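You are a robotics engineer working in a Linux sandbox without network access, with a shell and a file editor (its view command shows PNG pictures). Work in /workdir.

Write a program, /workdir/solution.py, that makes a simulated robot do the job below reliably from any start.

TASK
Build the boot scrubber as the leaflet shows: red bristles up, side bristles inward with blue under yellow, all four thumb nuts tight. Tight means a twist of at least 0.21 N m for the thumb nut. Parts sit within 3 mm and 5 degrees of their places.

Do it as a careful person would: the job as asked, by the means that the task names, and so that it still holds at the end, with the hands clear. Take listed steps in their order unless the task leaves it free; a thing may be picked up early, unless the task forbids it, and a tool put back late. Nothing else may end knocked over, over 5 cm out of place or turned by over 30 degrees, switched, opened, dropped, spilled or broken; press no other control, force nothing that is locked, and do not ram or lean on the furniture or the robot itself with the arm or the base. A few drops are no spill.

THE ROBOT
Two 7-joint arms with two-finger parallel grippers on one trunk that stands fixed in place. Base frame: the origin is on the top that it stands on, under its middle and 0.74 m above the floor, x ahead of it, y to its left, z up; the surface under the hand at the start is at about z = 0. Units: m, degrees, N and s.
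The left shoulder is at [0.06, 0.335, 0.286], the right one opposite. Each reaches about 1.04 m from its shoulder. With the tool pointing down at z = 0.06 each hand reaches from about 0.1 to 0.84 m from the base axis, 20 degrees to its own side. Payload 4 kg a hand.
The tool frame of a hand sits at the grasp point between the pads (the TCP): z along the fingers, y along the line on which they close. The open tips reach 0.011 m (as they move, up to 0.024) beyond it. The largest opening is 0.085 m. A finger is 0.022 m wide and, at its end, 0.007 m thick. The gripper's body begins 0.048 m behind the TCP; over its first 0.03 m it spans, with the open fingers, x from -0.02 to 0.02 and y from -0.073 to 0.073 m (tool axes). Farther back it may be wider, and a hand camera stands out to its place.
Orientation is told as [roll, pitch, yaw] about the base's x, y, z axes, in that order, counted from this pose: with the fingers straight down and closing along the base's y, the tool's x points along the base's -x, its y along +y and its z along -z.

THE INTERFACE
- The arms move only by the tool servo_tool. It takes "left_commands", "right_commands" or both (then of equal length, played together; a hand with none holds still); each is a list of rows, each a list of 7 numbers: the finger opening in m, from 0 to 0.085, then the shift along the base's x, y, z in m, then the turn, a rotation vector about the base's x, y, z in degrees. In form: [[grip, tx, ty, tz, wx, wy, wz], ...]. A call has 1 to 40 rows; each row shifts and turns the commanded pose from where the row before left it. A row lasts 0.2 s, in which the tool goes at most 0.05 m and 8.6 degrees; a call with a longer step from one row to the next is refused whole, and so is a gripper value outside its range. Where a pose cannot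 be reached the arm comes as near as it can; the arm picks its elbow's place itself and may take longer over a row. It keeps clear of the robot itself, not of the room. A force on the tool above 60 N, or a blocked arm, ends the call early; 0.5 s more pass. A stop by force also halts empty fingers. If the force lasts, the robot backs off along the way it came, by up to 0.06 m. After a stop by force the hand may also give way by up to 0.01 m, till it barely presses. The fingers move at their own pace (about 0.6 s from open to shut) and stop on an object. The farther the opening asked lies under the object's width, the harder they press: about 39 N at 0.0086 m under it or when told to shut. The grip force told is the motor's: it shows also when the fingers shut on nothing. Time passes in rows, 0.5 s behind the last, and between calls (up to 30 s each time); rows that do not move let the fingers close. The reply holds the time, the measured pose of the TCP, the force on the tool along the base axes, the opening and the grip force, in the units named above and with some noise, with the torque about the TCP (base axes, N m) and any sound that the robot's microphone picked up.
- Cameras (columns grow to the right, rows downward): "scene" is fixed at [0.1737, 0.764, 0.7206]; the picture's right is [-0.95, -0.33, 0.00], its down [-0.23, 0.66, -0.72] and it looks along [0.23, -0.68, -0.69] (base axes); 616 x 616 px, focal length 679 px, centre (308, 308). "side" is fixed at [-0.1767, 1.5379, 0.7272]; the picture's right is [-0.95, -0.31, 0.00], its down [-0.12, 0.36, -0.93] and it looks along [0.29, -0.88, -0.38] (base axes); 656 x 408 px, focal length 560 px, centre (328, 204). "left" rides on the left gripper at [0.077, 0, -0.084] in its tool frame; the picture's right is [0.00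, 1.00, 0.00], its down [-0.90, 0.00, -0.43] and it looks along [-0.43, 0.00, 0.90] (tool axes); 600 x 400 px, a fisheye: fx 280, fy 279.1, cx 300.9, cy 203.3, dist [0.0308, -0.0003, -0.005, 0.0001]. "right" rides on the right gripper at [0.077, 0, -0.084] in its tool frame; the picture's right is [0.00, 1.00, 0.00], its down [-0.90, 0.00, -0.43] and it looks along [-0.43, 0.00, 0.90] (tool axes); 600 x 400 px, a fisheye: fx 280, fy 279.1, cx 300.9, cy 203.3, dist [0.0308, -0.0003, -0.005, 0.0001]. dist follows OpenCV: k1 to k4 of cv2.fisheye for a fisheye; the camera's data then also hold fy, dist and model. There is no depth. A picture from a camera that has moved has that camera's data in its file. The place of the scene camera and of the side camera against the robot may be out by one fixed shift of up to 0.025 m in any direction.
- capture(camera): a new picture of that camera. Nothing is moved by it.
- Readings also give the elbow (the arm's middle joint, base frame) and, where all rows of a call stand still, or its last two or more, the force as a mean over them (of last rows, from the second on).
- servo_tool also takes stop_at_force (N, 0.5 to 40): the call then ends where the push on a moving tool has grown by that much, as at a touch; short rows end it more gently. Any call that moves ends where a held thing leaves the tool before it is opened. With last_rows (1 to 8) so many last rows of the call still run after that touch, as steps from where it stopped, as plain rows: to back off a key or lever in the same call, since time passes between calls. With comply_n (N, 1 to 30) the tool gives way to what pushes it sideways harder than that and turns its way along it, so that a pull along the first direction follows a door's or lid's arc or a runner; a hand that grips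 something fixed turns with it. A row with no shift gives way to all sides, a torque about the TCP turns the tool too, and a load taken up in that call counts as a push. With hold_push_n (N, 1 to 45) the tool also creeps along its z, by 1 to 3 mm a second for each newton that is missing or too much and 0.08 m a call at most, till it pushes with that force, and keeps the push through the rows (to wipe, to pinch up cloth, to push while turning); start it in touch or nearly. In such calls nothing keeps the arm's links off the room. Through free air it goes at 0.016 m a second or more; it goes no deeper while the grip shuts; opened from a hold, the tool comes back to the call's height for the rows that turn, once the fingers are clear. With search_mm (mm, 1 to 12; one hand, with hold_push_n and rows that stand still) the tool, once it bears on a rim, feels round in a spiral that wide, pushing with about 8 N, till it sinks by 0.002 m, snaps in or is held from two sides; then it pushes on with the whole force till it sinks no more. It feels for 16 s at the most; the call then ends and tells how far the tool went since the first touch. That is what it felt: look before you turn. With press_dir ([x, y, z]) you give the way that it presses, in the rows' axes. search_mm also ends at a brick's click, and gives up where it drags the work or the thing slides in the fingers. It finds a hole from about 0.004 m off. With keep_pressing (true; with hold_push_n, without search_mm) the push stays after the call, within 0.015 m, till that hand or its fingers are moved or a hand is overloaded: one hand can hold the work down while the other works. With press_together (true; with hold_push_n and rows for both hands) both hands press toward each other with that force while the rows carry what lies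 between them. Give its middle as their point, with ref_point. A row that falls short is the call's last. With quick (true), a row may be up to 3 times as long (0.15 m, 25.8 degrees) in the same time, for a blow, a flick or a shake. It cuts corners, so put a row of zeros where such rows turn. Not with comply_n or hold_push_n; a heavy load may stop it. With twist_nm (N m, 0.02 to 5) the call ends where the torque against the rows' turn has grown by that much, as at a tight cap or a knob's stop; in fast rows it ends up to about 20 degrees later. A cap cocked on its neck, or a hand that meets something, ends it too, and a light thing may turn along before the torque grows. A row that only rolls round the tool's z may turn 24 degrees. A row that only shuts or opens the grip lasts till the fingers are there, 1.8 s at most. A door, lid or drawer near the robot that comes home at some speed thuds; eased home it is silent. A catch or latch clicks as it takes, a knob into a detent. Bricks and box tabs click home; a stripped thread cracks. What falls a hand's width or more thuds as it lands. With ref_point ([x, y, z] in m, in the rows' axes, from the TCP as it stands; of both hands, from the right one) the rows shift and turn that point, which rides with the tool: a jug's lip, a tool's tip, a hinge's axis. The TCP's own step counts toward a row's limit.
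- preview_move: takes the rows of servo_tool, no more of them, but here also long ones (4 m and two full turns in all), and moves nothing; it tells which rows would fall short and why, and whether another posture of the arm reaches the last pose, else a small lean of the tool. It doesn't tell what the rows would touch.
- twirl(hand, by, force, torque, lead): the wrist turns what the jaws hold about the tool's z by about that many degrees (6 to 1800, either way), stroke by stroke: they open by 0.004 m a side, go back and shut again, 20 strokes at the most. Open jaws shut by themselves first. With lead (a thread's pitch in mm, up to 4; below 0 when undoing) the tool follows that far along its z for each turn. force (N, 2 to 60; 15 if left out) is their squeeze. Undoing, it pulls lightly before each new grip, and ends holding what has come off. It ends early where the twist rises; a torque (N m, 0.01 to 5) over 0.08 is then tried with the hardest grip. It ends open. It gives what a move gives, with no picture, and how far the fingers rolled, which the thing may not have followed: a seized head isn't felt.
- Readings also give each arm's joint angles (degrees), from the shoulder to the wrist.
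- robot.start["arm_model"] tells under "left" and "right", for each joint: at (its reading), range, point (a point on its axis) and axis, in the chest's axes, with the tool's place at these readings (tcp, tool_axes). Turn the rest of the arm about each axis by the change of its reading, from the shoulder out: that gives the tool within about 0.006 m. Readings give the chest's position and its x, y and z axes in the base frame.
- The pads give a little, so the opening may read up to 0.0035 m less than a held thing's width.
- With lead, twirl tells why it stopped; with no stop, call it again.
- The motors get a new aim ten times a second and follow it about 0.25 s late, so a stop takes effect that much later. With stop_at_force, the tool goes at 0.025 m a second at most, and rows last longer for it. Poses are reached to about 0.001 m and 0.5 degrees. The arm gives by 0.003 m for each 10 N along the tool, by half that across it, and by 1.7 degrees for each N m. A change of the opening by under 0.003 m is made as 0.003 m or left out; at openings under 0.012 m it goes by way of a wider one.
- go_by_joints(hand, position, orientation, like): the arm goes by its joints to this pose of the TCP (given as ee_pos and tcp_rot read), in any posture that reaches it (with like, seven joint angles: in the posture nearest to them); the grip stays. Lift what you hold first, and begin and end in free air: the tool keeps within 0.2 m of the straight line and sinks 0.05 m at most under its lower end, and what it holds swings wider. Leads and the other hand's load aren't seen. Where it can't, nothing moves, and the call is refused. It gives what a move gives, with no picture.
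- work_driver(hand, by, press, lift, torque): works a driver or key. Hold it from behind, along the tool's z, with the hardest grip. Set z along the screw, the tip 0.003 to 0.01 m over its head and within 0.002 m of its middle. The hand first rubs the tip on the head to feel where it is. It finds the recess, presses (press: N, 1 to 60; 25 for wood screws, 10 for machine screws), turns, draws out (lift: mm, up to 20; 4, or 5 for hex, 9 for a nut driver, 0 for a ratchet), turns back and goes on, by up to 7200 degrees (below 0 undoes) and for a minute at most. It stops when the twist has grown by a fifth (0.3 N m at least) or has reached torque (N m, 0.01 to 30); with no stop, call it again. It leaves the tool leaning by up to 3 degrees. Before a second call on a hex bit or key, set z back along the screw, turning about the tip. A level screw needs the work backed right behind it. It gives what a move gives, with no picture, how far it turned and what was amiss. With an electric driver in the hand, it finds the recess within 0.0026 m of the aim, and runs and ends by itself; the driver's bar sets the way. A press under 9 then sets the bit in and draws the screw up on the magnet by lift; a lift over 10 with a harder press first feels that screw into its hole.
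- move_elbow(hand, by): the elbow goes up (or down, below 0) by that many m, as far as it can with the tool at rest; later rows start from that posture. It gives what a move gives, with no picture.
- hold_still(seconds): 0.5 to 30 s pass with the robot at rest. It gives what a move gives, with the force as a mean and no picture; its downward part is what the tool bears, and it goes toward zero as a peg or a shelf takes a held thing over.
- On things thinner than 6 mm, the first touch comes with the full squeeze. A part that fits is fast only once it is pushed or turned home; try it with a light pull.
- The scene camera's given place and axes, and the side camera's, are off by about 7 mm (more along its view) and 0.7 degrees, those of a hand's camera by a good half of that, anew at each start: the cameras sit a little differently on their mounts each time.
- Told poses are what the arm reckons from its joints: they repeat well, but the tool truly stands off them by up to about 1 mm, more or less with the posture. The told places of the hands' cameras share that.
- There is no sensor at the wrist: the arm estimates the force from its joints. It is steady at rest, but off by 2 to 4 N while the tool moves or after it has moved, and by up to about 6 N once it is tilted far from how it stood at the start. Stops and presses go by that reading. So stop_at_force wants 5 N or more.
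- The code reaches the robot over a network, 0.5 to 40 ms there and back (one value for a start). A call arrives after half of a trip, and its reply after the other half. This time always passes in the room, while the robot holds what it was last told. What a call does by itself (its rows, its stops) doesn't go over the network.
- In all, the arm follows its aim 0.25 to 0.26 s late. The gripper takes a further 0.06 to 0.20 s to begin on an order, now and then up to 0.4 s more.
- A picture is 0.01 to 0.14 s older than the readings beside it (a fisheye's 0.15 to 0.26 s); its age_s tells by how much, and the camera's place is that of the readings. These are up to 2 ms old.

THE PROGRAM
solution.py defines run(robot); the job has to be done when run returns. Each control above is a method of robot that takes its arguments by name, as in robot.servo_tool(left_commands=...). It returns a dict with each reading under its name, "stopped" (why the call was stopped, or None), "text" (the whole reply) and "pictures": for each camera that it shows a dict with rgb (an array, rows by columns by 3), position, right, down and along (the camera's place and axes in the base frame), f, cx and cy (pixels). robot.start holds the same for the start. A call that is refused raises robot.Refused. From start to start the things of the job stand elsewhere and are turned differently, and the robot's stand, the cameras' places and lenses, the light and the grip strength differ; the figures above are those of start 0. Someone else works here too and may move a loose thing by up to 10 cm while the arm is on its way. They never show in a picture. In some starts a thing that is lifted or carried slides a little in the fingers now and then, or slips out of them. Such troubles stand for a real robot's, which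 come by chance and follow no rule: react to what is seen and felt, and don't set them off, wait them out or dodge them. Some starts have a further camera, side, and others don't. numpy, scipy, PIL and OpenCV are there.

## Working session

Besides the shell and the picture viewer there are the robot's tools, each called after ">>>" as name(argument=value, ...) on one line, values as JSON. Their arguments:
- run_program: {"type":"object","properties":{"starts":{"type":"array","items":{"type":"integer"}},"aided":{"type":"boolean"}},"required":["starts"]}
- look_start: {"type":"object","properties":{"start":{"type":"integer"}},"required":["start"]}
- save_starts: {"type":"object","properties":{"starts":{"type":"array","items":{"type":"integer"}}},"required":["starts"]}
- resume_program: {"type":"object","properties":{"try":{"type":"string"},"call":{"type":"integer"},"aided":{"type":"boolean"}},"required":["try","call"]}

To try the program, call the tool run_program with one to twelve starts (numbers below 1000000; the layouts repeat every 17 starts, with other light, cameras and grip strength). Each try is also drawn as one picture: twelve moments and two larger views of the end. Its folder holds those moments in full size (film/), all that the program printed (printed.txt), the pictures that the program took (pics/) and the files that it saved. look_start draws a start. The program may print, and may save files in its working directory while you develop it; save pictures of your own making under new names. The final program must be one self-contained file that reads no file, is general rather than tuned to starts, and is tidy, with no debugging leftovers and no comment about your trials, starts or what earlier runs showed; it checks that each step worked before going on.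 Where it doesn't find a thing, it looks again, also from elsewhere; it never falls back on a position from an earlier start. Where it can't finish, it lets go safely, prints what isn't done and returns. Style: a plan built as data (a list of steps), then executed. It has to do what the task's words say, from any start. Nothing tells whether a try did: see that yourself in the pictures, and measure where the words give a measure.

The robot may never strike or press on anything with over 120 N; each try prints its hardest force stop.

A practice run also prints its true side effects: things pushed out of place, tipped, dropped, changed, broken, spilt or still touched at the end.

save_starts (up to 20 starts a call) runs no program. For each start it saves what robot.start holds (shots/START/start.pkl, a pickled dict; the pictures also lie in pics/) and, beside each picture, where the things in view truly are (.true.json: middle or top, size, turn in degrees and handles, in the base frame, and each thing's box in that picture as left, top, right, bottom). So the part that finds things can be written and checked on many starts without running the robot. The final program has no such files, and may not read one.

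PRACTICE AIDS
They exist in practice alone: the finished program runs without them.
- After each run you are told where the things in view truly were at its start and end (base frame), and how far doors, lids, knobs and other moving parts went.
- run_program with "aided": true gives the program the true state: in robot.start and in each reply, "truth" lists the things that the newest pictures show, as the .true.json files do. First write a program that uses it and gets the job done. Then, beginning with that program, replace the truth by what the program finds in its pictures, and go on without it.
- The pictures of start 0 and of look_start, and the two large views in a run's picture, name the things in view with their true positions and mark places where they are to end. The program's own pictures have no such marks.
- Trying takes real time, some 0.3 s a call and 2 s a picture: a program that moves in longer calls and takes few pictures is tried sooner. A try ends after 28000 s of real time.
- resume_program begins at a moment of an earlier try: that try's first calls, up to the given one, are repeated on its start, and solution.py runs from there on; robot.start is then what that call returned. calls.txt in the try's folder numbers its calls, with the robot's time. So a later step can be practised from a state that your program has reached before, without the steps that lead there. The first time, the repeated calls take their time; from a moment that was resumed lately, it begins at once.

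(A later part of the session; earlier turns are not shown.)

>>> run_program(starts=[102,103,104,105,106,107,108,109,115,116,117,118], aided=false)

```text
start 102: the program ran to its end; ended at 1372 s after 928 calls; force stops 0; side effects: none; picture: runs/021_start102/film.png
truly, at the start (base frame, m): boot scrubber base middle [0.302, 0.044, 0.071], turned -90.0 degrees; red bottom brush middle [0.411, 0.247, 0.02], turned -92.0 degrees; red bottom brush middle [0.429, -0.185, 0.02], turned -94.0 degrees; red bottom brush middle [0.5, 0.261, 0.02], turned -95.0 degrees; mud bar middle [0.487, -0.156, 0.022], turned -93.0 degrees; blue side brush middle [0.2, 0.216, 0.016], turned -87.0 degrees; yellow side brush middle [0.277, 0.313, 0.016], turned -88.0 degrees; clamp rail middle [0.214, 0.387, 0.006], turned -85.0 degrees; blue side brush middle [0.287, -0.136, 0.016], turned 82.0 degrees; yellow side brush middle [0.272, -0.228, 0.016], turned 92.0 degrees; clamp rail middle [0.252, -0.332, 0.006], turned -85.0 degrees; thumb nut middle [0.347, 0.23, 0.008], turned -129.0 degrees; thumb nut middle [0.453, 0.406, 0.008], turned -86.0 degrees; thumb nut middle [0.412, -0.279, 0.008], turned -76.0 degrees; thumb nut middle [0.548, -0.248, 0.008], turned -89.0 degrees; leaflet middle [0.626, 0.106, 0.14], turned -90.0 degrees
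truly, at the end (base frame, m): boot scrubber base middle [0.302, 0.045, 0.071], turned -90.0 degrees; red bottom brush middle [0.395, 0.045, 0.031], turned -90.0 degrees; red bottom brush middle [0.255, 0.045, 0.031], turned -90.0 degrees; red bottom brush middle [0.324, 0.045, 0.031], turned -90.0 degrees; mud bar middle [0.194, 0.046, 0.033], turned -90.0 degrees; blue side brush middle [0.303, 0.127, 0.064], turned -90.0 degrees; yellow side brush middle [0.303, 0.127, 0.096], turned -90.0 degrees; clamp rail middle [0.302, 0.138, 0.118], turned -90.0 degrees; blue side brush middle [0.301, -0.037, 0.064], turned 89.0 degrees; yellow side brush middle [0.302, -0.037, 0.096], turned 89.0 degrees; clamp rail middle [0.301, -0.048, 0.118], turned -90.0 degrees; thumb nut middle [0.229, -0.048, 0.132], turned 74.0 degrees; thumb nut middle [0.23, 0.138, 0.132], turned 174.0 degrees; thumb nut middle [0.373, -0.048, 0.132], turned -79.0 degrees; thumb nut middle [0.374, 0.138, 0.132], turned -89.0 degrees; leaflet middle [0.626, 0.106, 0.14], turned -90.0 degrees

start 103: the program ran to its end; ended at 1419 s after 975 calls; force stops 0; side effects: none; picture: runs/021_start103/film.png
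truly, at the start (base frame, m): boot scrubber base middle [0.336, 0.007, 0.071], turned -88.0 degrees; red bottom brush middle [0.433, 0.201, 0.02], turned -99.0 degrees; red bottom brush middle [0.443, -0.213, 0.02], turned -91.0 degrees; red bottom brush middle [0.499, 0.214, 0.02], turned -93.0 degrees; mud bar middle [0.496, -0.226, 0.022], turned -96.0 degrees; blue side brush middle [0.288, 0.182, 0.016], turned -90.0 degrees; yellow side brush middle [0.238, 0.263, 0.016], turned -86.0 degrees; clamp rail middle [0.259, 0.353, 0.006], turned -93.0 degrees; blue side brush middle [0.256, -0.179, 0.016], turned 80.0 degrees; yellow side brush middle [0.235, -0.285, 0.016], turned 87.0 degrees; clamp rail middle [0.255, -0.377, 0.006], turned -93.0 degrees; thumb nut middle [0.379, 0.288, 0.008], turned -80.0 degrees; thumb nut middle [0.552, 0.327, 0.008], turned -99.0 degrees; thumb nut middle [0.399, -0.306, 0.008], turned -114.0 degrees; thumb nut middle [0.512, -0.345, 0.008], turned -119.0 degrees; leaflet middle [0.625, 0.048, 0.14], turned -91.0 degrees
truly, at the end (base frame, m): boot scrubber base middle [0.335, 0.008, 0.071], turned -88.0 degrees; red bottom brush middle [0.358, 0.009, 0.031], turned 92.0 degrees; red bottom brush middle [0.289, 0.007, 0.031], turned -88.0 degrees; red bottom brush middle [0.429, 0.012, 0.031], turned 92.0 degrees; mud bar middle [0.228, 0.004, 0.033], turned -88.0 degrees; blue side brush middle [0.333, 0.091, 0.064], turned -88.0 degrees; yellow side brush middle [0.333, 0.091, 0.096], turned -88.0 degrees; clamp rail middle [0.333, 0.102, 0.118], turned -88.0 degrees; blue side brush middle [0.338, -0.073, 0.064], turned 92.0 degrees; yellow side brush middle [0.337, -0.073, 0.096], turned 92.0 degrees; clamp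 rail middle [0.338, -0.084, 0.118], turned -88.0 degrees; thumb nut middle [0.261, 0.099, 0.132], turned 179.0 degrees; thumb nut middle [0.404, 0.104, 0.132], turned -153.0 degrees; thumb nut middle [0.267, -0.087, 0.132], turned -111.0 degrees; thumb nut middle [0.41, -0.082, 0.132], turned -115.0 degrees

start 104: the program ran to its end; ended at 1305 s after 901 calls; force stops 0; side effects: none; picture: runs/021_start104/film.png
truly, at the start (base frame, m): boot scrubber base middle [0.314, 0.051, 0.071], turned -93.0 degrees; red bottom brush middle [0.376, 0.27, 0.02], turned -97.0 degrees; red bottom brush middle [0.36, -0.174, 0.02], turned -81.0 degrees; red bottom brush middle [0.449, 0.25, 0.02], turned -91.0 degrees; mud bar middle [0.428, -0.148, 0.022], turned -85.0 degrees; blue side brush middle [0.209, 0.229, 0.016], turned -93.0 degrees; yellow side brush middle [0.242, 0.32, 0.016], turned -87.0 degrees; clamp rail middle [0.174, 0.418, 0.006], turned -101.0 degrees; blue side brush middle [0.223, -0.12, 0.016], turned 89.0 degrees; yellow side brush middle [0.186, -0.201, 0.016], turned 92.0 degrees; clamp rail middle [0.244, -0.299, 0.006], turned -84.0 degrees; thumb nut middle [0.317, 0.413, 0.008], turned -113.0 degrees; thumb nut middle [0.473, 0.363, 0.008], turned -90.0 degrees; thumb nut middle [0.381, -0.282, 0.008], turned -73.0 degrees; thumb nut middle [0.497, -0.253, 0.008], turned -86.0 degrees; leaflet middle [0.569, -0.007, 0.14], turned -90.0 degrees
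truly, at the end (base frame, m): boot scrubber base middle [0.314, 0.051, 0.071], turned -93.0 degrees; red bottom brush middle [0.337, 0.051, 0.031], turned -93.0 degrees; red bottom brush middle [0.267, 0.054, 0.031], turned -93.0 degrees; red bottom brush middle [0.407, 0.047, 0.031], turned -93.0 degrees; mud bar middle [0.206, 0.057, 0.033], turned -93.0 degrees; blue side brush middle [0.319, 0.134, 0.064], turned -93.0 degrees; yellow side brush middle [0.318, 0.133, 0.096], turned -93.0 degrees; clamp rail middle [0.319, 0.145, 0.118], turned -93.0 degrees; blue side brush middle [0.309, -0.031, 0.064], turned 87.0 degrees; yellow side brush middle [0.31, -0.031, 0.096], turned 87.0 degrees; clamp rail middle [0.308, -0.041, 0.118], turned -93.0 degrees; thumb nut middle [0.391, 0.14, 0.132], turned 168.0 degrees; thumb nut middle [0.247, 0.148, 0.132], turned -174.0 degrees; thumb nut middle [0.237, -0.037, 0.132], turned -49.0 degrees; thumb nut middle [0.381, -0.045, 0.132], turned -168.0 degrees

start 105: the program ran to its end; ended at 1298 s after 884 calls; force stops 0; side effects: none; picture: runs/021_start105/film.png
truly, at the start (base frame, m): boot scrubber base middle [0.333, 0.003, 0.071], turned -91.0 degrees; red bottom brush middle [0.416, 0.205, 0.02], turned -77.0 degrees; red bottom brush middle [0.427, -0.189, 0.02], turned -96.0 degrees; red bottom brush middle [0.49, 0.2, 0.02], turned -89.0 degrees; mud bar middle [0.494, -0.201, 0.022], turned -96.0 degrees; blue side brush middle [0.252, 0.176, 0.016], turned -84.0 degrees; yellow side brush middle [0.273, 0.285, 0.016], turned -82.0 degrees; clamp rail middle [0.378, 0.374, 0.006], turned -93.0 degrees; blue side brush middle [0.269, -0.187, 0.016], turned 85.0 degrees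; yellow side brush middle [0.269, -0.278, 0.016], turned 95.0 degrees; clamp rail middle [0.225, -0.348, 0.006], turned -87.0 degrees; thumb nut middle [0.402, 0.291, 0.008], turned -90.0 degrees; thumb nut middle [0.545, 0.3, 0.008], turned -77.0 degrees; thumb nut middle [0.406, -0.34, 0.008], turned -121.0 degrees; thumb nut middle [0.551, -0.316, 0.008], turned -72.0 degrees; leaflet middle [0.624, -0.036, 0.14], turned -91.0 degrees
truly, at the end (base frame, m): boot scrubber base middle [0.332, 0.003, 0.071], turned -91.0 degrees; red bottom brush middle [0.426, 0.001, 0.031], turned -91.0 degrees; red bottom brush middle [0.286, 0.004, 0.031], turned -91.0 degrees; red bottom brush middle [0.355, 0.002, 0.031], turned -91.0 degrees; mud bar middle [0.224, 0.005, 0.033], turned -91.0 degrees; blue side brush middle [0.335, 0.085, 0.064], turned -91.0 degrees; yellow side brush middle [0.334, 0.085, 0.096], turned -91.0 degrees; clamp rail middle [0.331, -0.09, 0.118], turned -91.0 degrees; blue side brush middle [0.331, -0.079, 0.064], turned 89.0 degrees; yellow side brush middle [0.33, -0.079, 0.096], turned 89.0 degrees; clamp rail middle [0.335, 0.097, 0.118], turned 89.0 degrees; thumb nut middle [0.262, 0.098, 0.132], turned -168.0 degrees; thumb nut middle [0.406, 0.095, 0.132], turned -160.0 degrees; thumb nut middle [0.258, -0.088, 0.132], turned -106.0 degrees; thumb nut middle [0.402, -0.091, 0.132], turned -97.0 degrees

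start 106: the program ran to its end; ended at 1382 s after 945 calls; force stops 0; side effects: none; picture: runs/021_start106/film.png
truly, at the start (base frame, m): boot scrubber base middle [0.304, 0.051, 0.071], turned -85.0 degrees; red bottom brush middle [0.389, 0.254, 0.02], turned -92.0 degrees; red bottom brush middle [0.375, -0.16, 0.02], turned -90.0 degrees; red bottom brush middle [0.447, 0.25, 0.02], turned -90.0 degrees; mud bar middle [0.433, -0.161, 0.022], turned -90.0 degrees; blue side brush middle [0.172, 0.232, 0.016], turned -94.0 degrees; yellow side brush middle [0.235, 0.318, 0.016], turned -86.0 degrees; clamp rail middle [0.196, 0.395, 0.006], turned -84.0 degrees; blue side brush middle [0.182, -0.138, 0.016], turned 94.0 degrees; yellow side brush middle [0.239, -0.231, 0.016], turned 85.0 degrees; clamp rail middle [0.302, -0.322, 0.006], turned -91.0 degrees; thumb nut middle [0.38, 0.371, 0.008], turned -57.0 degrees; thumb nut middle [0.499, 0.36, 0.008], turned -116.0 degrees; thumb nut middle [0.382, -0.246, 0.008], turned -95.0 degrees; thumb nut middle [0.564, -0.225, 0.008], turned -67.0 degrees; leaflet middle [0.574, 0.043, 0.14], turned -92.0 degrees
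truly, at the end (base frame, m): boot scrubber base middle [0.304, 0.052, 0.071], turned -85.0 degrees; red bottom brush middle [0.326, 0.054, 0.031], turned -86.0 degrees; red bottom brush middle [0.397, 0.059, 0.031], turned -85.0 degrees; red bottom brush middle [0.256, 0.048, 0.031], turned -85.0 degrees; mud bar middle [0.196, 0.044, 0.033], turned -86.0 degrees; blue side brush middle [0.297, 0.134, 0.064], turned -86.0 degrees; yellow side brush middle [0.297, 0.134, 0.096], turned -86.0 degrees; clamp rail middle [0.296, 0.145, 0.118], turned -86.0 degrees; blue side brush middle [0.31, -0.029, 0.064], turned 95.0 degrees; yellow side brush middle [0.31, -0.029, 0.096], turned 94.0 degrees; clamp rail middle [0.311, -0.041, 0.118], turned -86.0 degrees; thumb nut middle [0.225, 0.139, 0.132], turned -144.0 degrees; thumb nut middle [0.239, -0.046, 0.132], turned -85.0 degrees; thumb nut middle [0.383, -0.035, 0.132], turned 37.0 degrees

start 107: the program ran to its end; ended at 1317 s after 900 calls; force stops 0; side effects: none; picture: runs/021_start107/film.png
truly, at the start (base frame, m): boot scrubber base middle [0.315, 0.044, 0.071], turned -94.0 degrees; red bottom brush middle [0.424, 0.244, 0.02], turned -88.0 degrees; red bottom brush middle [0.413, -0.177, 0.02], turned -95.0 degrees; red bottom brush middle [0.504, 0.232, 0.02], turned -86.0 degrees; mud bar middle [0.499, -0.179, 0.022], turned -85.0 degrees; blue side brush middle [0.282, 0.219, 0.016], turned -93.0 degrees; yellow side brush middle [0.227, 0.3, 0.016], turned -97.0 degrees; clamp rail middle [0.272, 0.383, 0.006], turned -79.0 degrees; blue side brush middle [0.236, -0.148, 0.016], turned 90.0 degrees; yellow side brush middle [0.241, -0.246, 0.016], turned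 88.0 degrees; clamp rail middle [0.242, -0.32, 0.006], turned -85.0 degrees; thumb nut middle [0.401, 0.355, 0.008], turned -91.0 degrees; thumb nut middle [0.569, 0.365, 0.008], turned -123.0 degrees; thumb nut middle [0.394, -0.322, 0.008], turned -69.0 degrees; thumb nut middle [0.483, -0.277, 0.008], turned -61.0 degrees; leaflet middle [0.627, 0.051, 0.14], turned -90.0 degrees
truly, at the end (base frame, m): boot scrubber base middle [0.315, 0.044, 0.071], turned -94.0 degrees; red bottom brush middle [0.407, 0.037, 0.031], turned -95.0 degrees; red bottom brush middle [0.337, 0.043, 0.031], turned -95.0 degrees; red bottom brush middle [0.268, 0.047, 0.031], turned -94.0 degrees; mud bar middle [0.207, 0.051, 0.033], turned -94.0 degrees; blue side brush middle [0.321, 0.126, 0.064], turned -94.0 degrees; yellow side brush middle [0.32, 0.125, 0.096], turned -94.0 degrees; clamp rail middle [0.308, -0.049, 0.118], turned 86.0 degrees; blue side brush middle [0.309, -0.038, 0.064], turned 86.0 degrees; yellow side brush middle [0.308, -0.039, 0.096], turned 86.0 degrees; clamp rail middle [0.322, 0.137, 0.118], turned 86.0 degrees; thumb nut middle [0.25, 0.142, 0.132], turned -179.0 degrees; thumb nut middle [0.393, 0.131, 0.132], turned 161.0 degrees; thumb nut middle [0.236, -0.044, 0.132], turned -59.0 degrees; thumb nut middle [0.379, -0.054, 0.132], turned -73.0 degrees

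start 108: the program ran to its end; ended at 1334 s after 930 calls; force stops 0; side effects: none; picture: runs/021_start108/film.png
truly, at the start (base frame, m): boot scrubber base middle [0.294, 0.044, 0.071], turned -97.0 degrees; red bottom brush middle [0.381, 0.275, 0.02], turned -88.0 degrees; red bottom brush middle [0.375, -0.16, 0.02], turned -90.0 degrees; red bottom brush middle [0.441, 0.266, 0.02], turned -89.0 degrees; mud bar middle [0.432, -0.167, 0.022], turned -85.0 degrees; blue side brush middle [0.215, 0.227, 0.016], turned -89.0 degrees; yellow side brush middle [0.226, 0.315, 0.016], turned -81.0 degrees; clamp rail middle [0.223, 0.424, 0.006], turned -66.0 degrees; blue side brush middle [0.242, -0.146, 0.016], turned 92.0 degrees; yellow side brush middle [0.203, -0.239, 0.016], turned 86.0 degrees; clamp rail middle [0.232, -0.332, 0.006], turned -101.0 degrees; thumb nut middle [0.37, 0.367, 0.008], turned -67.0 degrees; thumb nut middle [0.505, 0.325, 0.008], turned -80.0 degrees; thumb nut middle [0.354, -0.262, 0.008], turned -103.0 degrees; thumb nut middle [0.414, -0.274, 0.008], turned -87.0 degrees; leaflet middle [0.572, 0.003, 0.14], turned -91.0 degrees
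truly, at the end (base frame, m): boot scrubber base middle [0.293, 0.044, 0.071], turned -97.0 degrees; red bottom brush middle [0.316, 0.041, 0.031], turned -97.0 degrees; red bottom brush middle [0.386, 0.033, 0.031], turned -97.0 degrees; red bottom brush middle [0.247, 0.049, 0.031], turned -97.0 degrees; mud bar middle [0.185, 0.058, 0.033], turned -97.0 degrees; blue side brush middle [0.303, 0.126, 0.064], turned -97.0 degrees; yellow side brush middle [0.302, 0.126, 0.096], turned -97.0 degrees; clamp rail middle [0.304, 0.136, 0.118], turned -97.0 degrees; blue side brush middle [0.283, -0.037, 0.064], turned 83.0 degrees; yellow side brush middle [0.283, -0.038, 0.096], turned 83.0 degrees; clamp rail middle [0.281, -0.047, 0.118], turned -97.0 degrees; thumb nut middle [0.233, 0.145, 0.132], turned -164.0 degrees; thumb nut middle [0.376, 0.128, 0.132], turned -153.0 degrees; thumb nut middle [0.21, -0.039, 0.132], turned -85.0 degrees; thumb nut middle [0.353, -0.057, 0.132], turned -75.0 degrees

start 109: the program ran to its end; ended at 1350 s after 898 calls; force stops 0; side effects: none; picture: runs/021_start109/film.png
truly, at the start (base frame, m): boot scrubber base middle [0.27, 0.046, 0.071], turned -83.0 degrees; red bottom brush middle [0.387, 0.251, 0.02], turned -86.0 degrees; red bottom brush middle [0.396, -0.164, 0.02], turned -91.0 degrees; red bottom brush middle [0.454, 0.264, 0.02], turned -87.0 degrees; mud bar middle [0.449, -0.18, 0.022], turned -84.0 degrees; blue side brush middle [0.234, 0.231, 0.016], turned -86.0 degrees; yellow side brush middle [0.243, 0.327, 0.016], turned -91.0 degrees; clamp rail middle [0.212, 0.42, 0.006], turned -112.0 degrees; blue side brush middle [0.23, -0.134, 0.016], turned 90.0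 degrees; yellow side brush middle [0.235, -0.233, 0.016], turned 96.0 degrees; clamp rail middle [0.336, -0.338, 0.006], turned -90.0 degrees; thumb nut middle [0.381, 0.364, 0.008], turned -102.0 degrees; thumb nut middle [0.443, 0.404, 0.008], turned -115.0 degrees; thumb nut middle [0.365, -0.254, 0.008], turned -77.0 degrees; thumb nut middle [0.505, -0.239, 0.008], turned -85.0 degrees; leaflet middle [0.574, 0.045, 0.14], turned -90.0 degrees
truly, at the end (base frame, m): boot scrubber base middle [0.27, 0.047, 0.071], turned -83.0 degrees; red bottom brush middle [0.362, 0.057, 0.031], turned -84.0 degrees; red bottom brush middle [0.223, 0.041, 0.031], turned -84.0 degrees; red bottom brush middle [0.293, 0.049, 0.031], turned -83.0 degrees; mud bar middle [0.162, 0.034, 0.033], turned -83.0 degrees; blue side brush middle [0.26, 0.129, 0.064], turned -83.0 degrees; yellow side brush middle [0.261, 0.129, 0.096], turned -83.0 degrees; clamp rail middle [0.259, 0.14, 0.118], turned -83.0 degrees; blue side brush middle [0.278, -0.034, 0.064], turned 97.0 degrees; yellow side brush middle [0.279, -0.035, 0.096], turned 97.0 degrees; clamp rail middle [0.28, -0.046, 0.118], turned -83.0 degrees; thumb nut middle [0.187, 0.131, 0.132], turned 158.0 degrees; thumb nut middle [0.33, 0.147, 0.132], turned 145.0 degrees; thumb nut middle [0.209, -0.054, 0.132], turned -72.0 degrees; thumb nut middle [0.352, -0.038, 0.132], turned -103.0 degrees

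start 115: the program ran to its end; ended at 1369 s after 948 calls; force stops 0; side effects: none; picture: runs/021_start115/film.png
truly, at the start (base frame, m): boot scrubber base middle [0.276, 0.044, 0.071], turned -86.0 degrees; red bottom brush middle [0.356, 0.277, 0.02], turned -91.0 degrees; red bottom brush middle [0.371, -0.183, 0.02], turned -88.0 degrees; red bottom brush middle [0.442, 0.266, 0.02], turned -77.0 degrees; mud bar middle [0.456, -0.141, 0.022], turned -87.0 degrees; blue side brush middle [0.183, 0.226, 0.016], turned -96.0 degrees; yellow side brush middle [0.219, 0.311, 0.016], turned -88.0 degrees; clamp rail middle [0.22, 0.404, 0.006], turned -107.0 degrees; blue side brush middle [0.226, -0.137, 0.016], turned 89.0 degrees; yellow side brush middle [0.215, -0.218, 0.016], turned 97.0 degrees; clamp rail middle [0.208, -0.294, 0.006], turned -85.0 degrees; thumb nut middle [0.351, 0.401, 0.008], turned -63.0 degrees; thumb nut middle [0.504, 0.369, 0.008], turned -95.0 degrees; thumb nut middle [0.339, -0.319, 0.008], turned -103.0 degrees; thumb nut middle [0.506, -0.262, 0.008], turned -76.0 degrees; leaflet middle [0.574, 0.045, 0.14], turned -90.0 degrees
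truly, at the end (base frame, m): boot scrubber base middle [0.276, 0.044, 0.071], turned -86.0 degrees; red bottom brush middle [0.368, 0.051, 0.031], turned 95.0 degrees; red bottom brush middle [0.299, 0.046, 0.031], turned -86.0 degrees; red bottom brush middle [0.228, 0.04, 0.031], turned -86.0 degrees; mud bar middle [0.168, 0.036, 0.033], turned -86.0 degrees; blue side brush middle [0.27, 0.126, 0.064], turned -86.0 degrees; yellow side brush middle [0.269, 0.127, 0.096], turned -86.0 degrees; clamp rail middle [0.268, 0.137, 0.118], turned -86.0 degrees; blue side brush middle [0.282, -0.037, 0.064], turned 94.0 degrees; yellow side brush middle [0.282, -0.038, 0.096], turned 94.0 degrees; clamp rail middle [0.282, -0.048, 0.118], turned -86.0 degrees; thumb nut middle [0.197, 0.131, 0.132], turned -175.0 degrees; thumb nut middle [0.34, 0.142, 0.132], turned -161.0 degrees; thumb nut middle [0.355, -0.043, 0.132], turned -109.0 degrees; thumb nut middle [0.211, -0.054, 0.132], turned -55.0 degrees

start 116: the program ran to its end; ended at 1368 s after 902 calls; force stops 0; side effects: none; picture: runs/021_start116/film.png
truly, at the start (base frame, m): boot scrubber base middle [0.327, 0.058, 0.071], turned -89.0 degrees; red bottom brush middle [0.367, 0.25, 0.02], turned -89.0 degrees; red bottom brush middle [0.386, -0.167, 0.02], turned -88.0 degrees; red bottom brush middle [0.432, 0.256, 0.02], turned -82.0 degrees; mud bar middle [0.44, -0.147, 0.022], turned -85.0 degrees; blue side brush middle [0.24, 0.233, 0.016], turned -91.0 degrees; yellow side brush middle [0.228, 0.316, 0.016], turned -96.0 degrees; clamp rail middle [0.216, 0.391, 0.006], turned -86.0 degrees; blue side brush middle [0.18, -0.126, 0.016], turned 100.0 degrees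; yellow side brush middle [0.23, -0.217, 0.016], turned 90.0 degrees; clamp rail middle [0.224, -0.28, 0.006], turned -86.0 degrees; thumb nut middle [0.382, 0.377, 0.008], turned -114.0 degrees; thumb nut middle [0.453, 0.379, 0.008], turned -68.0 degrees; thumb nut middle [0.374, -0.3, 0.008], turned -68.0 degrees; thumb nut middle [0.442, -0.283, 0.008], turned -97.0 degrees; leaflet middle [0.574, 0.045, 0.14], turned -90.0 degrees
truly, at the end (base frame, m): boot scrubber base middle [0.327, 0.059, 0.071], turned -89.0 degrees; red bottom brush middle [0.28, 0.058, 0.031], turned -88.0 degrees; red bottom brush middle [0.35, 0.06, 0.031], turned -89.0 degrees; red bottom brush middle [0.42, 0.061, 0.031], turned 92.0 degrees; mud bar middle [0.219, 0.056, 0.033], turned -89.0 degrees; blue side brush middle [0.324, 0.141, 0.064], turned -89.0 degrees; yellow side brush middle [0.324, 0.141, 0.096], turned -89.0 degrees; clamp rail middle [0.325, 0.152, 0.118], turned -88.0 degrees; blue side brush middle [0.329, -0.023, 0.064], turned 91.0 degrees; yellow side brush middle [0.329, -0.023, 0.096], turned 91.0 degrees; clamp rail middle [0.328, -0.034, 0.118], turned -89.0 degrees; thumb nut middle [0.253, 0.15, 0.132], turned 169.0 degrees; thumb nut middle [0.397, 0.154, 0.132], turned -140.0 degrees; thumb nut middle [0.257, -0.036, 0.132], turned -44.0 degrees; thumb nut middle [0.401, -0.032, 0.132], turned -90.0 degrees

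start 117: the program ran to its end; ended at 2050 s after 1185 calls; force stops 0; side effects: none; picture: runs/021_start117/film.png
truly, at the start (base frame, m): boot scrubber base middle [0.337, 0.038, 0.071], turned -87.0 degrees; red bottom brush middle [0.432, 0.255, 0.02], turned -78.0 degrees; red bottom brush middle [0.432, -0.188, 0.02], turned -86.0 degrees; red bottom brush middle [0.501, 0.26, 0.02], turned -87.0 degrees; mud bar middle [0.503, -0.18, 0.022], turned -96.0 degrees; blue side brush middle [0.239, 0.224, 0.016], turned -98.0 degrees; yellow side brush middle [0.224, 0.323, 0.016], turned -92.0 degrees; clamp rail middle [0.24, 0.413, 0.006], turned -85.0 degrees; blue side brush middle [0.282, -0.143, 0.016], turned 92.0 degrees; yellow side brush middle [0.24, -0.226, 0.016], turned 92.0 degrees; clamp rail middle [0.311, -0.32, 0.006], turned -87.0 degrees; thumb nut middle [0.431, 0.36, 0.008], turned -104.0 degrees; thumb nut middle [0.553, 0.354, 0.008], turned -56.0 degrees; thumb nut middle [0.42, -0.27, 0.008], turned -90.0 degrees; thumb nut middle [0.604, -0.237, 0.008], turned -55.0 degrees; leaflet middle [0.624, 0.045, 0.14], turned -90.0 degrees
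truly, at the end (base frame, m): boot scrubber base middle [0.338, 0.039, 0.071], turned -87.0 degrees; red bottom brush middle [0.43, 0.043, 0.031], turned -87.0 degrees; red bottom brush middle [0.291, 0.036, 0.031], turned -87.0 degrees; red bottom brush middle [0.361, 0.039, 0.031], turned -87.0 degrees; mud bar middle [0.23, 0.033, 0.033], turned -87.0 degrees; blue side brush middle [0.333, 0.121, 0.064], turned -87.0 degrees; yellow side brush middle [0.333, 0.12, 0.096], turned -87.0 degrees; clamp rail middle [0.333, 0.131, 0.118], turned -87.0 degrees; blue side brush middle [0.342, -0.043, 0.064], turned 93.0 degrees; yellow side brush middle [0.342, -0.044, 0.096], turned 93.0 degrees; clamp rail middle [0.343, -0.054, 0.118], turned -87.0 degrees; thumb nut middle [0.261, 0.128, 0.132], turned -172.0 degrees; thumb nut middle [0.405, 0.135, 0.132], turned -126.0 degrees; thumb nut middle [0.271, -0.058, 0.132], turned -104.0 degrees; thumb nut middle [0.414, -0.05, 0.132], turned 27.0 degrees

start 118: the program ran to its end; ended at 1406 s after 936 calls; force stops 0; side effects: none; picture: runs/021_start118/film.png
truly, at the start (base frame, m): boot scrubber base middle [0.332, 0.044, 0.071], turned -91.0 degrees; red bottom brush middle [0.434, 0.238, 0.02], turned -95.0 degrees; red bottom brush middle [0.425, -0.184, 0.02], turned -90.0 degrees; red bottom brush middle [0.501, 0.277, 0.02], turned -84.0 degrees; mud bar middle [0.506, -0.125, 0.022], turned -92.0 degrees; blue side brush middle [0.266, 0.23, 0.016], turned -93.0 degrees; yellow side brush middle [0.295, 0.343, 0.016], turned -91.0 degrees; clamp rail middle [0.338, 0.418, 0.006], turned -85.0 degrees; blue side brush middle [0.265, -0.14, 0.016], turned 87.0 degrees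; yellow side brush middle [0.274, -0.22, 0.016], turned 88.0 degrees; clamp rail middle [0.28, -0.312, 0.006], turned -74.0 degrees; thumb nut middle [0.423, 0.325, 0.008], turned -94.0 degrees; thumb nut middle [0.573, 0.315, 0.008], turned -66.0 degrees; thumb nut middle [0.428, -0.296, 0.008], turned -97.0 degrees; thumb nut middle [0.584, -0.212, 0.008], turned -116.0 degrees; leaflet middle [0.628, 0.06, 0.14], turned -90.0 degrees
truly, at the end (base frame, m): boot scrubber base middle [0.332, 0.045, 0.071], turned -91.0 degrees; red bottom brush middle [0.425, 0.043, 0.031], turned 90.0 degrees; red bottom brush middle [0.285, 0.045, 0.031], turned -91.0 degrees; red bottom brush middle [0.355, 0.044, 0.031], turned -91.0 degrees; mud bar middle [0.223, 0.047, 0.033], turned -91.0 degrees; blue side brush middle [0.333, 0.127, 0.064], turned -91.0 degrees; yellow side brush middle [0.334, 0.127, 0.096], turned -91.0 degrees; clamp rail middle [0.33, -0.048, 0.118], turned -91.0 degrees; blue side brush middle [0.331, -0.037, 0.064], turned 89.0 degrees; yellow side brush middle [0.331, -0.038, 0.096], turned 89.0 degrees; clamp rail middle [0.334, 0.138, 0.118], turned 89.0 degrees; thumb nut middle [0.261, 0.139, 0.132], turned -167.0 degrees; thumb nut middle [0.405, 0.137, 0.132], turned 146.0 degrees; thumb nut middle [0.258, -0.047, 0.132], turned -74.0 degrees; thumb nut middle [0.402, -0.049, 0.132], turned 126.0 degrees
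```

```bash
cd /workdir && python3 dev/dsum.py runs/021_start* && for d in runs/021_start*; do echo $d $(tail -2 $d/log.txt | tr '\n' ' ') $(grep -c "rose to the torque" $d/log.txt) $(grep -c SOUND $d/log.txt); done; grep -h SOUND runs/021_start*/log.txt | cut -c1-150 | head -20
```

```text
== runs/021_start102
OK   w on thumb nut 2    the thumb nut doesn't get tigh | 
== runs/021_start103
OK   red brush 1, brist  noclose | v17-19 ['[447 286 0] m0.97 '] T []
OK   w on thumb nut 2    unseen | 
== runs/021_start104
== runs/021_start105
== runs/021_start106
OK   rail 2              nolift | v62-64 ['[198 393 0] m0.99 '] T []
OK   w on thumb nut 2    moved | v77-79 ['[ 564 -225 -0] m0.80 '] T []
== runs/021_start107
== runs/021_start108
OK   blue brush 2        noclose | v44-46 ['[275 231 -1] m0.98 '] T []
== runs/021_start109
== runs/021_start115
OK   red brush 1, brist  blocked | v16-18 ['[461 330 -0] m0.88 '] T []
OK   blue brush 2        unseated | 
== runs/021_start116
== runs/021_start117
OK   the mud bar         slip noclose moved PULL | v32-34 [] T []
OK   yellow brush 1      blocked unseated | v97-99 ['[ 176 -206 -1] m1.00 '] T []
== runs/021_start118
OK   red brush 2, brist  slip | v22-24 ['[479 239 -0] m0.89 '] T []
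runs/021_start102 The boot scrubber is built. [3476 31 t1372.2] END 8 0
runs/021_start103 The boot scrubber is built. [3560 39 t1419.2] END 8 0
runs/021_start104 The boot scrubber is built. [3285 31 t1304.9] END 8 0
runs/021_start105 The boot scrubber is built. [3252 32 t1298.0] END 8 0
runs/021_start106 The boot scrubber is built. [3382 48 t1382.5] END 8 0
runs/021_start107 The boot scrubber is built. [3317 32 t1317.1] END 8 0
runs/021_start108 The boot scrubber is built. [3266 39 t1334.2] END 8 0
runs/021_start109 The boot scrubber is built. [3544 35 t1349.9] END 8 0
runs/021_start115 The boot scrubber is built. [3543 38 t1369.3] END 8 0
runs/021_start116 The boot scrubber is built. [3370 36 t1368.4] END 8 0
runs/021_start117 The boot scrubber is built. [4456 440 t2049.6] END 8 1
runs/021_start118 The boot scrubber is built. [3585 36 t1406.1] END 8 0
[362 21 t231.8]     SOUND heard thud
```

View /workdir/runs/021_start106/film.png

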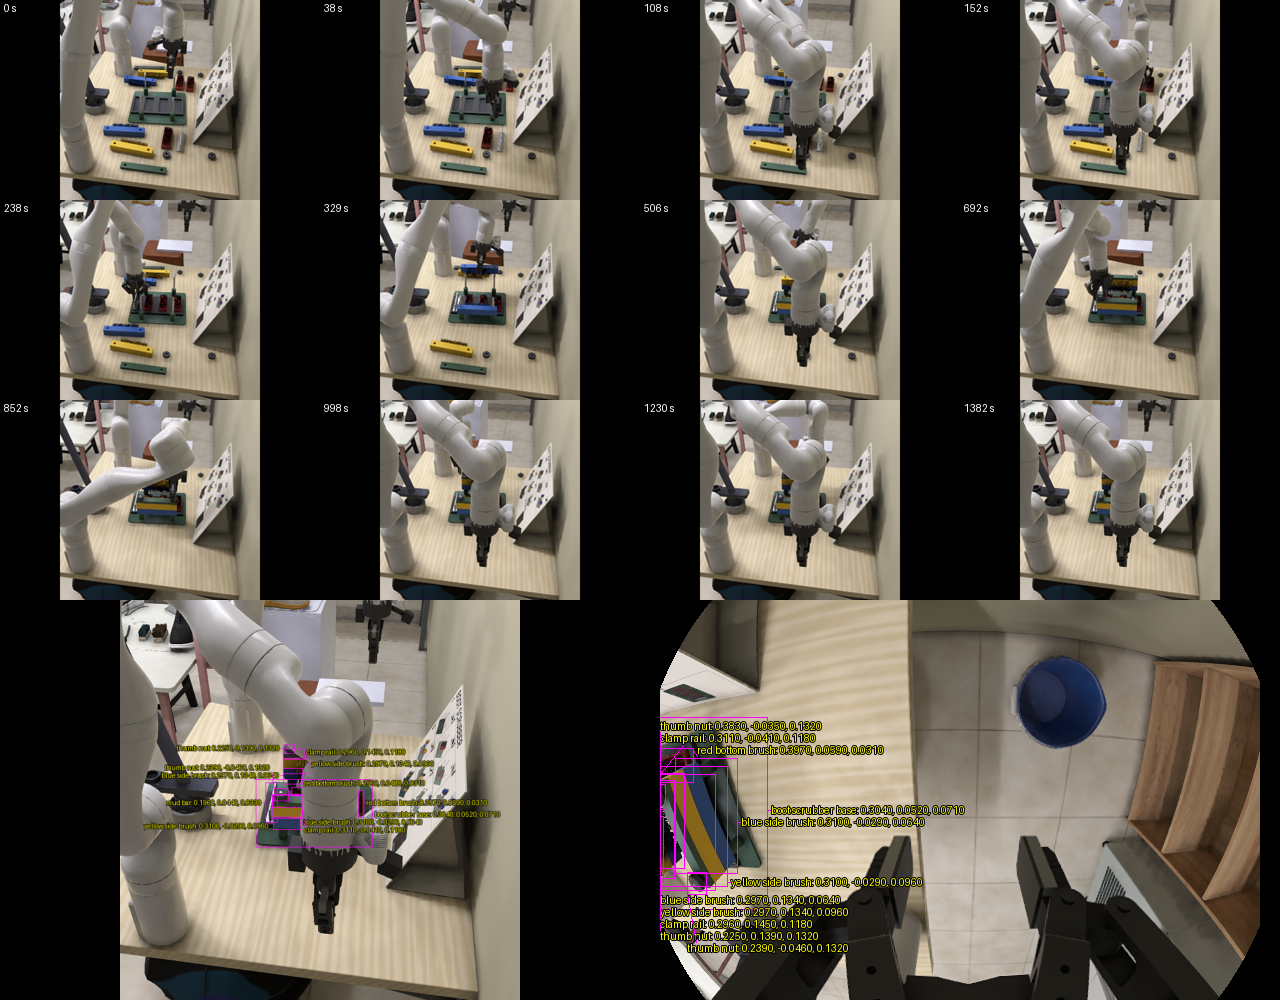

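```bash
cd /workdir && awk '/STEP screw on thumb nut 2/,/STEP screw on thumb nut 3/' runs/021_start102/log.txt | cut -c1-220; echo; awk '/STEP screw on thumb nut 4/,/STEP check that nut 3/' runs/021_start106/log.txt | cut -c1-200; echo;  awk '/STEP fit the mud bar/,/STEP fit blue brush 1/' runs/021_start117/log.txt | cut -c1-200
```

```text
[1457 26 t668.0] STEP screw on thumb nut 2
[1458 26 t668.0]   move right [ 412. -279.   -0.] yaw -0 rest (0, 0, 0) grasp [ 0.  0. 26.] lean 0/0 op 54 goal [374. -48. 131.] eff 0.1 0.0 room 20.0 11.1
[1473 26 t677.7]     refit thumb nut v70 m 0.74 sup 1/1 d 0.2 
[1481 27 t682.2]     refit thumb nut v71 m 0.80 sup 1/1 d 0.4 
[1502 27 t691.9]     inhand v72 m 0.82 [ 0.   0.5 -0. ] [-0.2 -0.   0.1] 
[1512 27 t695.8]     inhand v73 m 0.80 [-0.   0.5 -0. ] [-0.1  0.1  0.3] 
[1939 27 t802.9]     roll z 151.2 sw 220 T [-0.11, 0.08, 0.07] [0.8 0.2 0.5] stopped in row 5 (right hand): the torque grew by the amount asked; the commande
[2083 28 t809.9]     twirl 360.0 3 None []
screw on thumb nut 2: the thumb nut doesn't get tight
[2142 28 t861.0]     roll z 149.1 sw 267 T [0.11, -0.38, -0.29] [-0.3  2.4  0.4] stopped in row 4 (right hand): the torque grew by the amount asked; the commande
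[2211 28 t867.6]     twirl 1.0 2 the twist at the wrist rose to the torque asked for []
[2224 28 t885.0]     feel hit [-0.1 -0.3  4. ] F [1.1 0.6 2.6] w 0.0  
[2229 28 t887.0]     press -1.0
[2229 28 t887.0]   joined thumb nut [0. 0.] 
[2229 28 t887.0] STEP screw on thumb nut 3

[2777 46 t1109.1] STEP screw on thumb nut 4
[2777 46 t1109.1]   move left [499. 360.   0.] yaw 0 rest (0, 0, 0) grasp [ 0.  0. 26.] lean 0/0 op 54 goal [368. 150. 132.] eff 0.0 0.0 room 20.0 11.1
[2783 46 t1113.7]     refit thumb nut v90 m 0.88 sup 1/1 d 0.8 
[2790 46 t1118.1]     refit thumb nut v91 m 0.70 sup 1/1 d 0.5 
[2806 47 t1127.6]     inhand v92 m 0.84 [-0.   0.1  0. ] [0.3 0.3 0.4] 
[2814 47 t1131.4]     inhand v93 m 0.81 [-0.   0.1  0. ] [-0.3  0.2  1.5] 
[3107 47 t1246.5]     roll z 149.3 sw 80 T [0.0, 0.17, -0.16] [-1.1  0.6  2. ] stopped in row 11 (left hand): the torque grew by the amount asked; the commande
[3153 47 t1255.1]     twirl 1.0 2 the twist at the wrist rose to the torque asked for []
[3164 47 t1274.6]     press -1.2
[3164 47 t1274.6]   joined thumb nut [0. 0.] 
[3164 47 t1274.6] STEP check that nut 4 is tight
[3210 47 t1286.8]     twirl 1.0 2 the twist at the wrist rose to the torque asked for []
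[3213 47 t1301.0] STEP check that nut 3 is tight

[338 20 t216.9] STEP fit the mud bar
[338 21 t216.9]   move right [ 503. -179.    0.] yaw 85 rest (0, 0, 0) grasp [ 0.  0. 39.] lean 0/0 op 30 goal [230.  32.  11.] eff 0.7 0.3 room 19.4 6.2
[344 21 t221.5]     refit mud bar v30 m 0.80 sup 1/1 d 1.0 
[349 21 t225.9]     refit mud bar v31 m 0.96 sup 1/1 d 0.3 
[362 21 t231.8]     SOUND heard thud
[362 21 t235.7]     MOVE from [ 503.7 -179.7   65.6] y-96 [ 15.6  39.1  -4.3 100.2   3.9  41.1  62.6] to [230.3  32.4  79.1] y-87 l0 got [228.9  32.8  87. ] y-87 [ 56.   31.2 -12.5 112.7  10.9  37.2  
fit the mud bar: the right arm didn't get to its goal (stopped in row 17 (right hand): the held thing left the tool; the commanded pose is now the measured one)
[402 39 t250.8]   recognise mud bar T v32-34 [] TRUE []
[453 61 t279.2]   recognise mud bar T v35-37 ['[553. -78.   8.] m0.60 '] TRUE []
[456 64 t279.2]   move right [553. -78.   8.] yaw 89 rest (0, 0, 0) grasp [25.  0. 41.] lean 31/8 op 16 goal [230.  32.  11.] eff 3.7 1.1 room 5.2 6.3
[480 65 t309.4]     refit mud bar v38 m 0.70 sup 1/1 d 3.9 
[487 65 t314.0]     refit mud bar v39 m 0.61 sup 1/1 d 5.8 
[491 65 t318.0]     take 6 got 0.0
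fit the mud bar: the fingers didn't close on the mud bar
[539 88 t334.0]   recognise mud bar T v40-42 [] TRUE []
[594 110 t368.1]   recognise mud bar T v43-45 [] TRUE []
[656 136 t401.6]   recognise mud bar T v46-48 ['[558. -89.  15.] m0.57 '] TRUE []
[657 137 t401.6]   move right [558. -89.  15.] yaw 88 rest (0, 0, 0) grasp [-1.  0. 41.] lean 50/8 op 30 goal [230.  32.  11.] eff 6.3 1.1 room 6.6 6.2
[687 137 t434.7]     refit mud bar v49 m 0.50 sup 0/1 d 2.6 
fit the mud bar: the mud bar is no longer where it was
[738 163 t453.5]   recognise mud bar T v50-52 [] TRUE []
[802 187 t490.4]   recognise mud bar T v53-55 [] TRUE []
[871 217 t525.5]   recognise mud bar T v56-58 [] TRUE []
[942 244 t567.3]   recognise mud bar T v59-61 [] TRUE []
[998 264 t605.0]   recognise mud bar T v62-64 ['[226.  38.  28.] m0.78 '] TRUE []
[998 264 t605.0]   roll mud bar [226.  38.  28.] ('right', array([-55.,  -3.]))
[1027 264 t632.8]     feel hit [-1.   0.5  8. ] F [-2.4 -1.8  2. ] w 0.0  
[1032 264 t632.8]     drag None [(array([173.4,  35.6,  30.7]), [0.8, -1.6, 1.9])]
fit the mud bar: the mud bar had to be pulled to where it can be taken
[1056 265 t651.8]     refit mud bar v67 m 0.46 sup 1/3 d 26.5 
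[1080 289 t651.8]   recognise mud bar T v65-67 [] TRUE []
[1159 329 t688.5]   recognise mud bar T v68-70 [] TRUE []
[1235 359 t729.7]   recognise mud bar T v71-73 [] TRUE []
[1316 392 t771.8]   recognise mud bar T v74-76 [] TRUE []
[1403 427 t814.2]   recognise mud bar T v77-79 ['[227.  34.  21.] m0.76 '] TRUE []
[1403 427 t814.2]   move right [227.  34.  21.] yaw 96 rest (0, 0, 0) grasp [ 0.  0. 39.] lean 10/0 op 30 goal [231.  33.  10.] eff 1.4 0.3 room 6.9 6.2
[1442 428 t850.5]     refit mud bar v80 m 0.55 sup 1/1 d 2.7 
[1449 428 t854.7]     refit mud bar v81 m 0.71 sup 1/1 d 0.6 
[1467 428 t862.9]     inhand v82 m 0.97 [ 0.1  0.5 -0.3] [1.  0.  8.6] 
[1476 428 t866.5]     inhand v83 m 0.90 [ 0.  -0.3 -0.1] [-0.3  0.   4.8] 
[1481 428 t868.3]     inhand v84 m 0.91 [-0.1 -0.4 -0. ] [-0.6 -0.   4.7] 
[1490 428 t872.7]     feel hit [ 0.4 -0.6 18.2] F [-2.2 -0.6 -0.4] w 6.0  
[1513 428 t882.6]     search [-0.7  0.8 -5.5] F [-0.3 -2.3  3.1]  it sank and bears again, or is held from two side
[1515 428 t883.7]     feel hit [ 0.1 -0.2 12.6] F [-0.7 -2.9  2.1] w 6.0  
[1555 428 t900.8]     search [-3.3 -0.3  0.3] F [ 6.5 -4.5  8.9] 
[1566 428 t907.1]     feel hit [ 0.1 -0.5  4.9] F [-1.2 -1.4  1.5] w 0.0  
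[1568 428 t909.0]     press -0.1
[1571 428 t909.7]     refit mud bar v85 m 0.88 sup 1/1 d 1.9 
[1571 428 t909.7]   joined mud bar [1.9 0. ] 
[1571 428 t909.7] STEP fit blue brush 1
```

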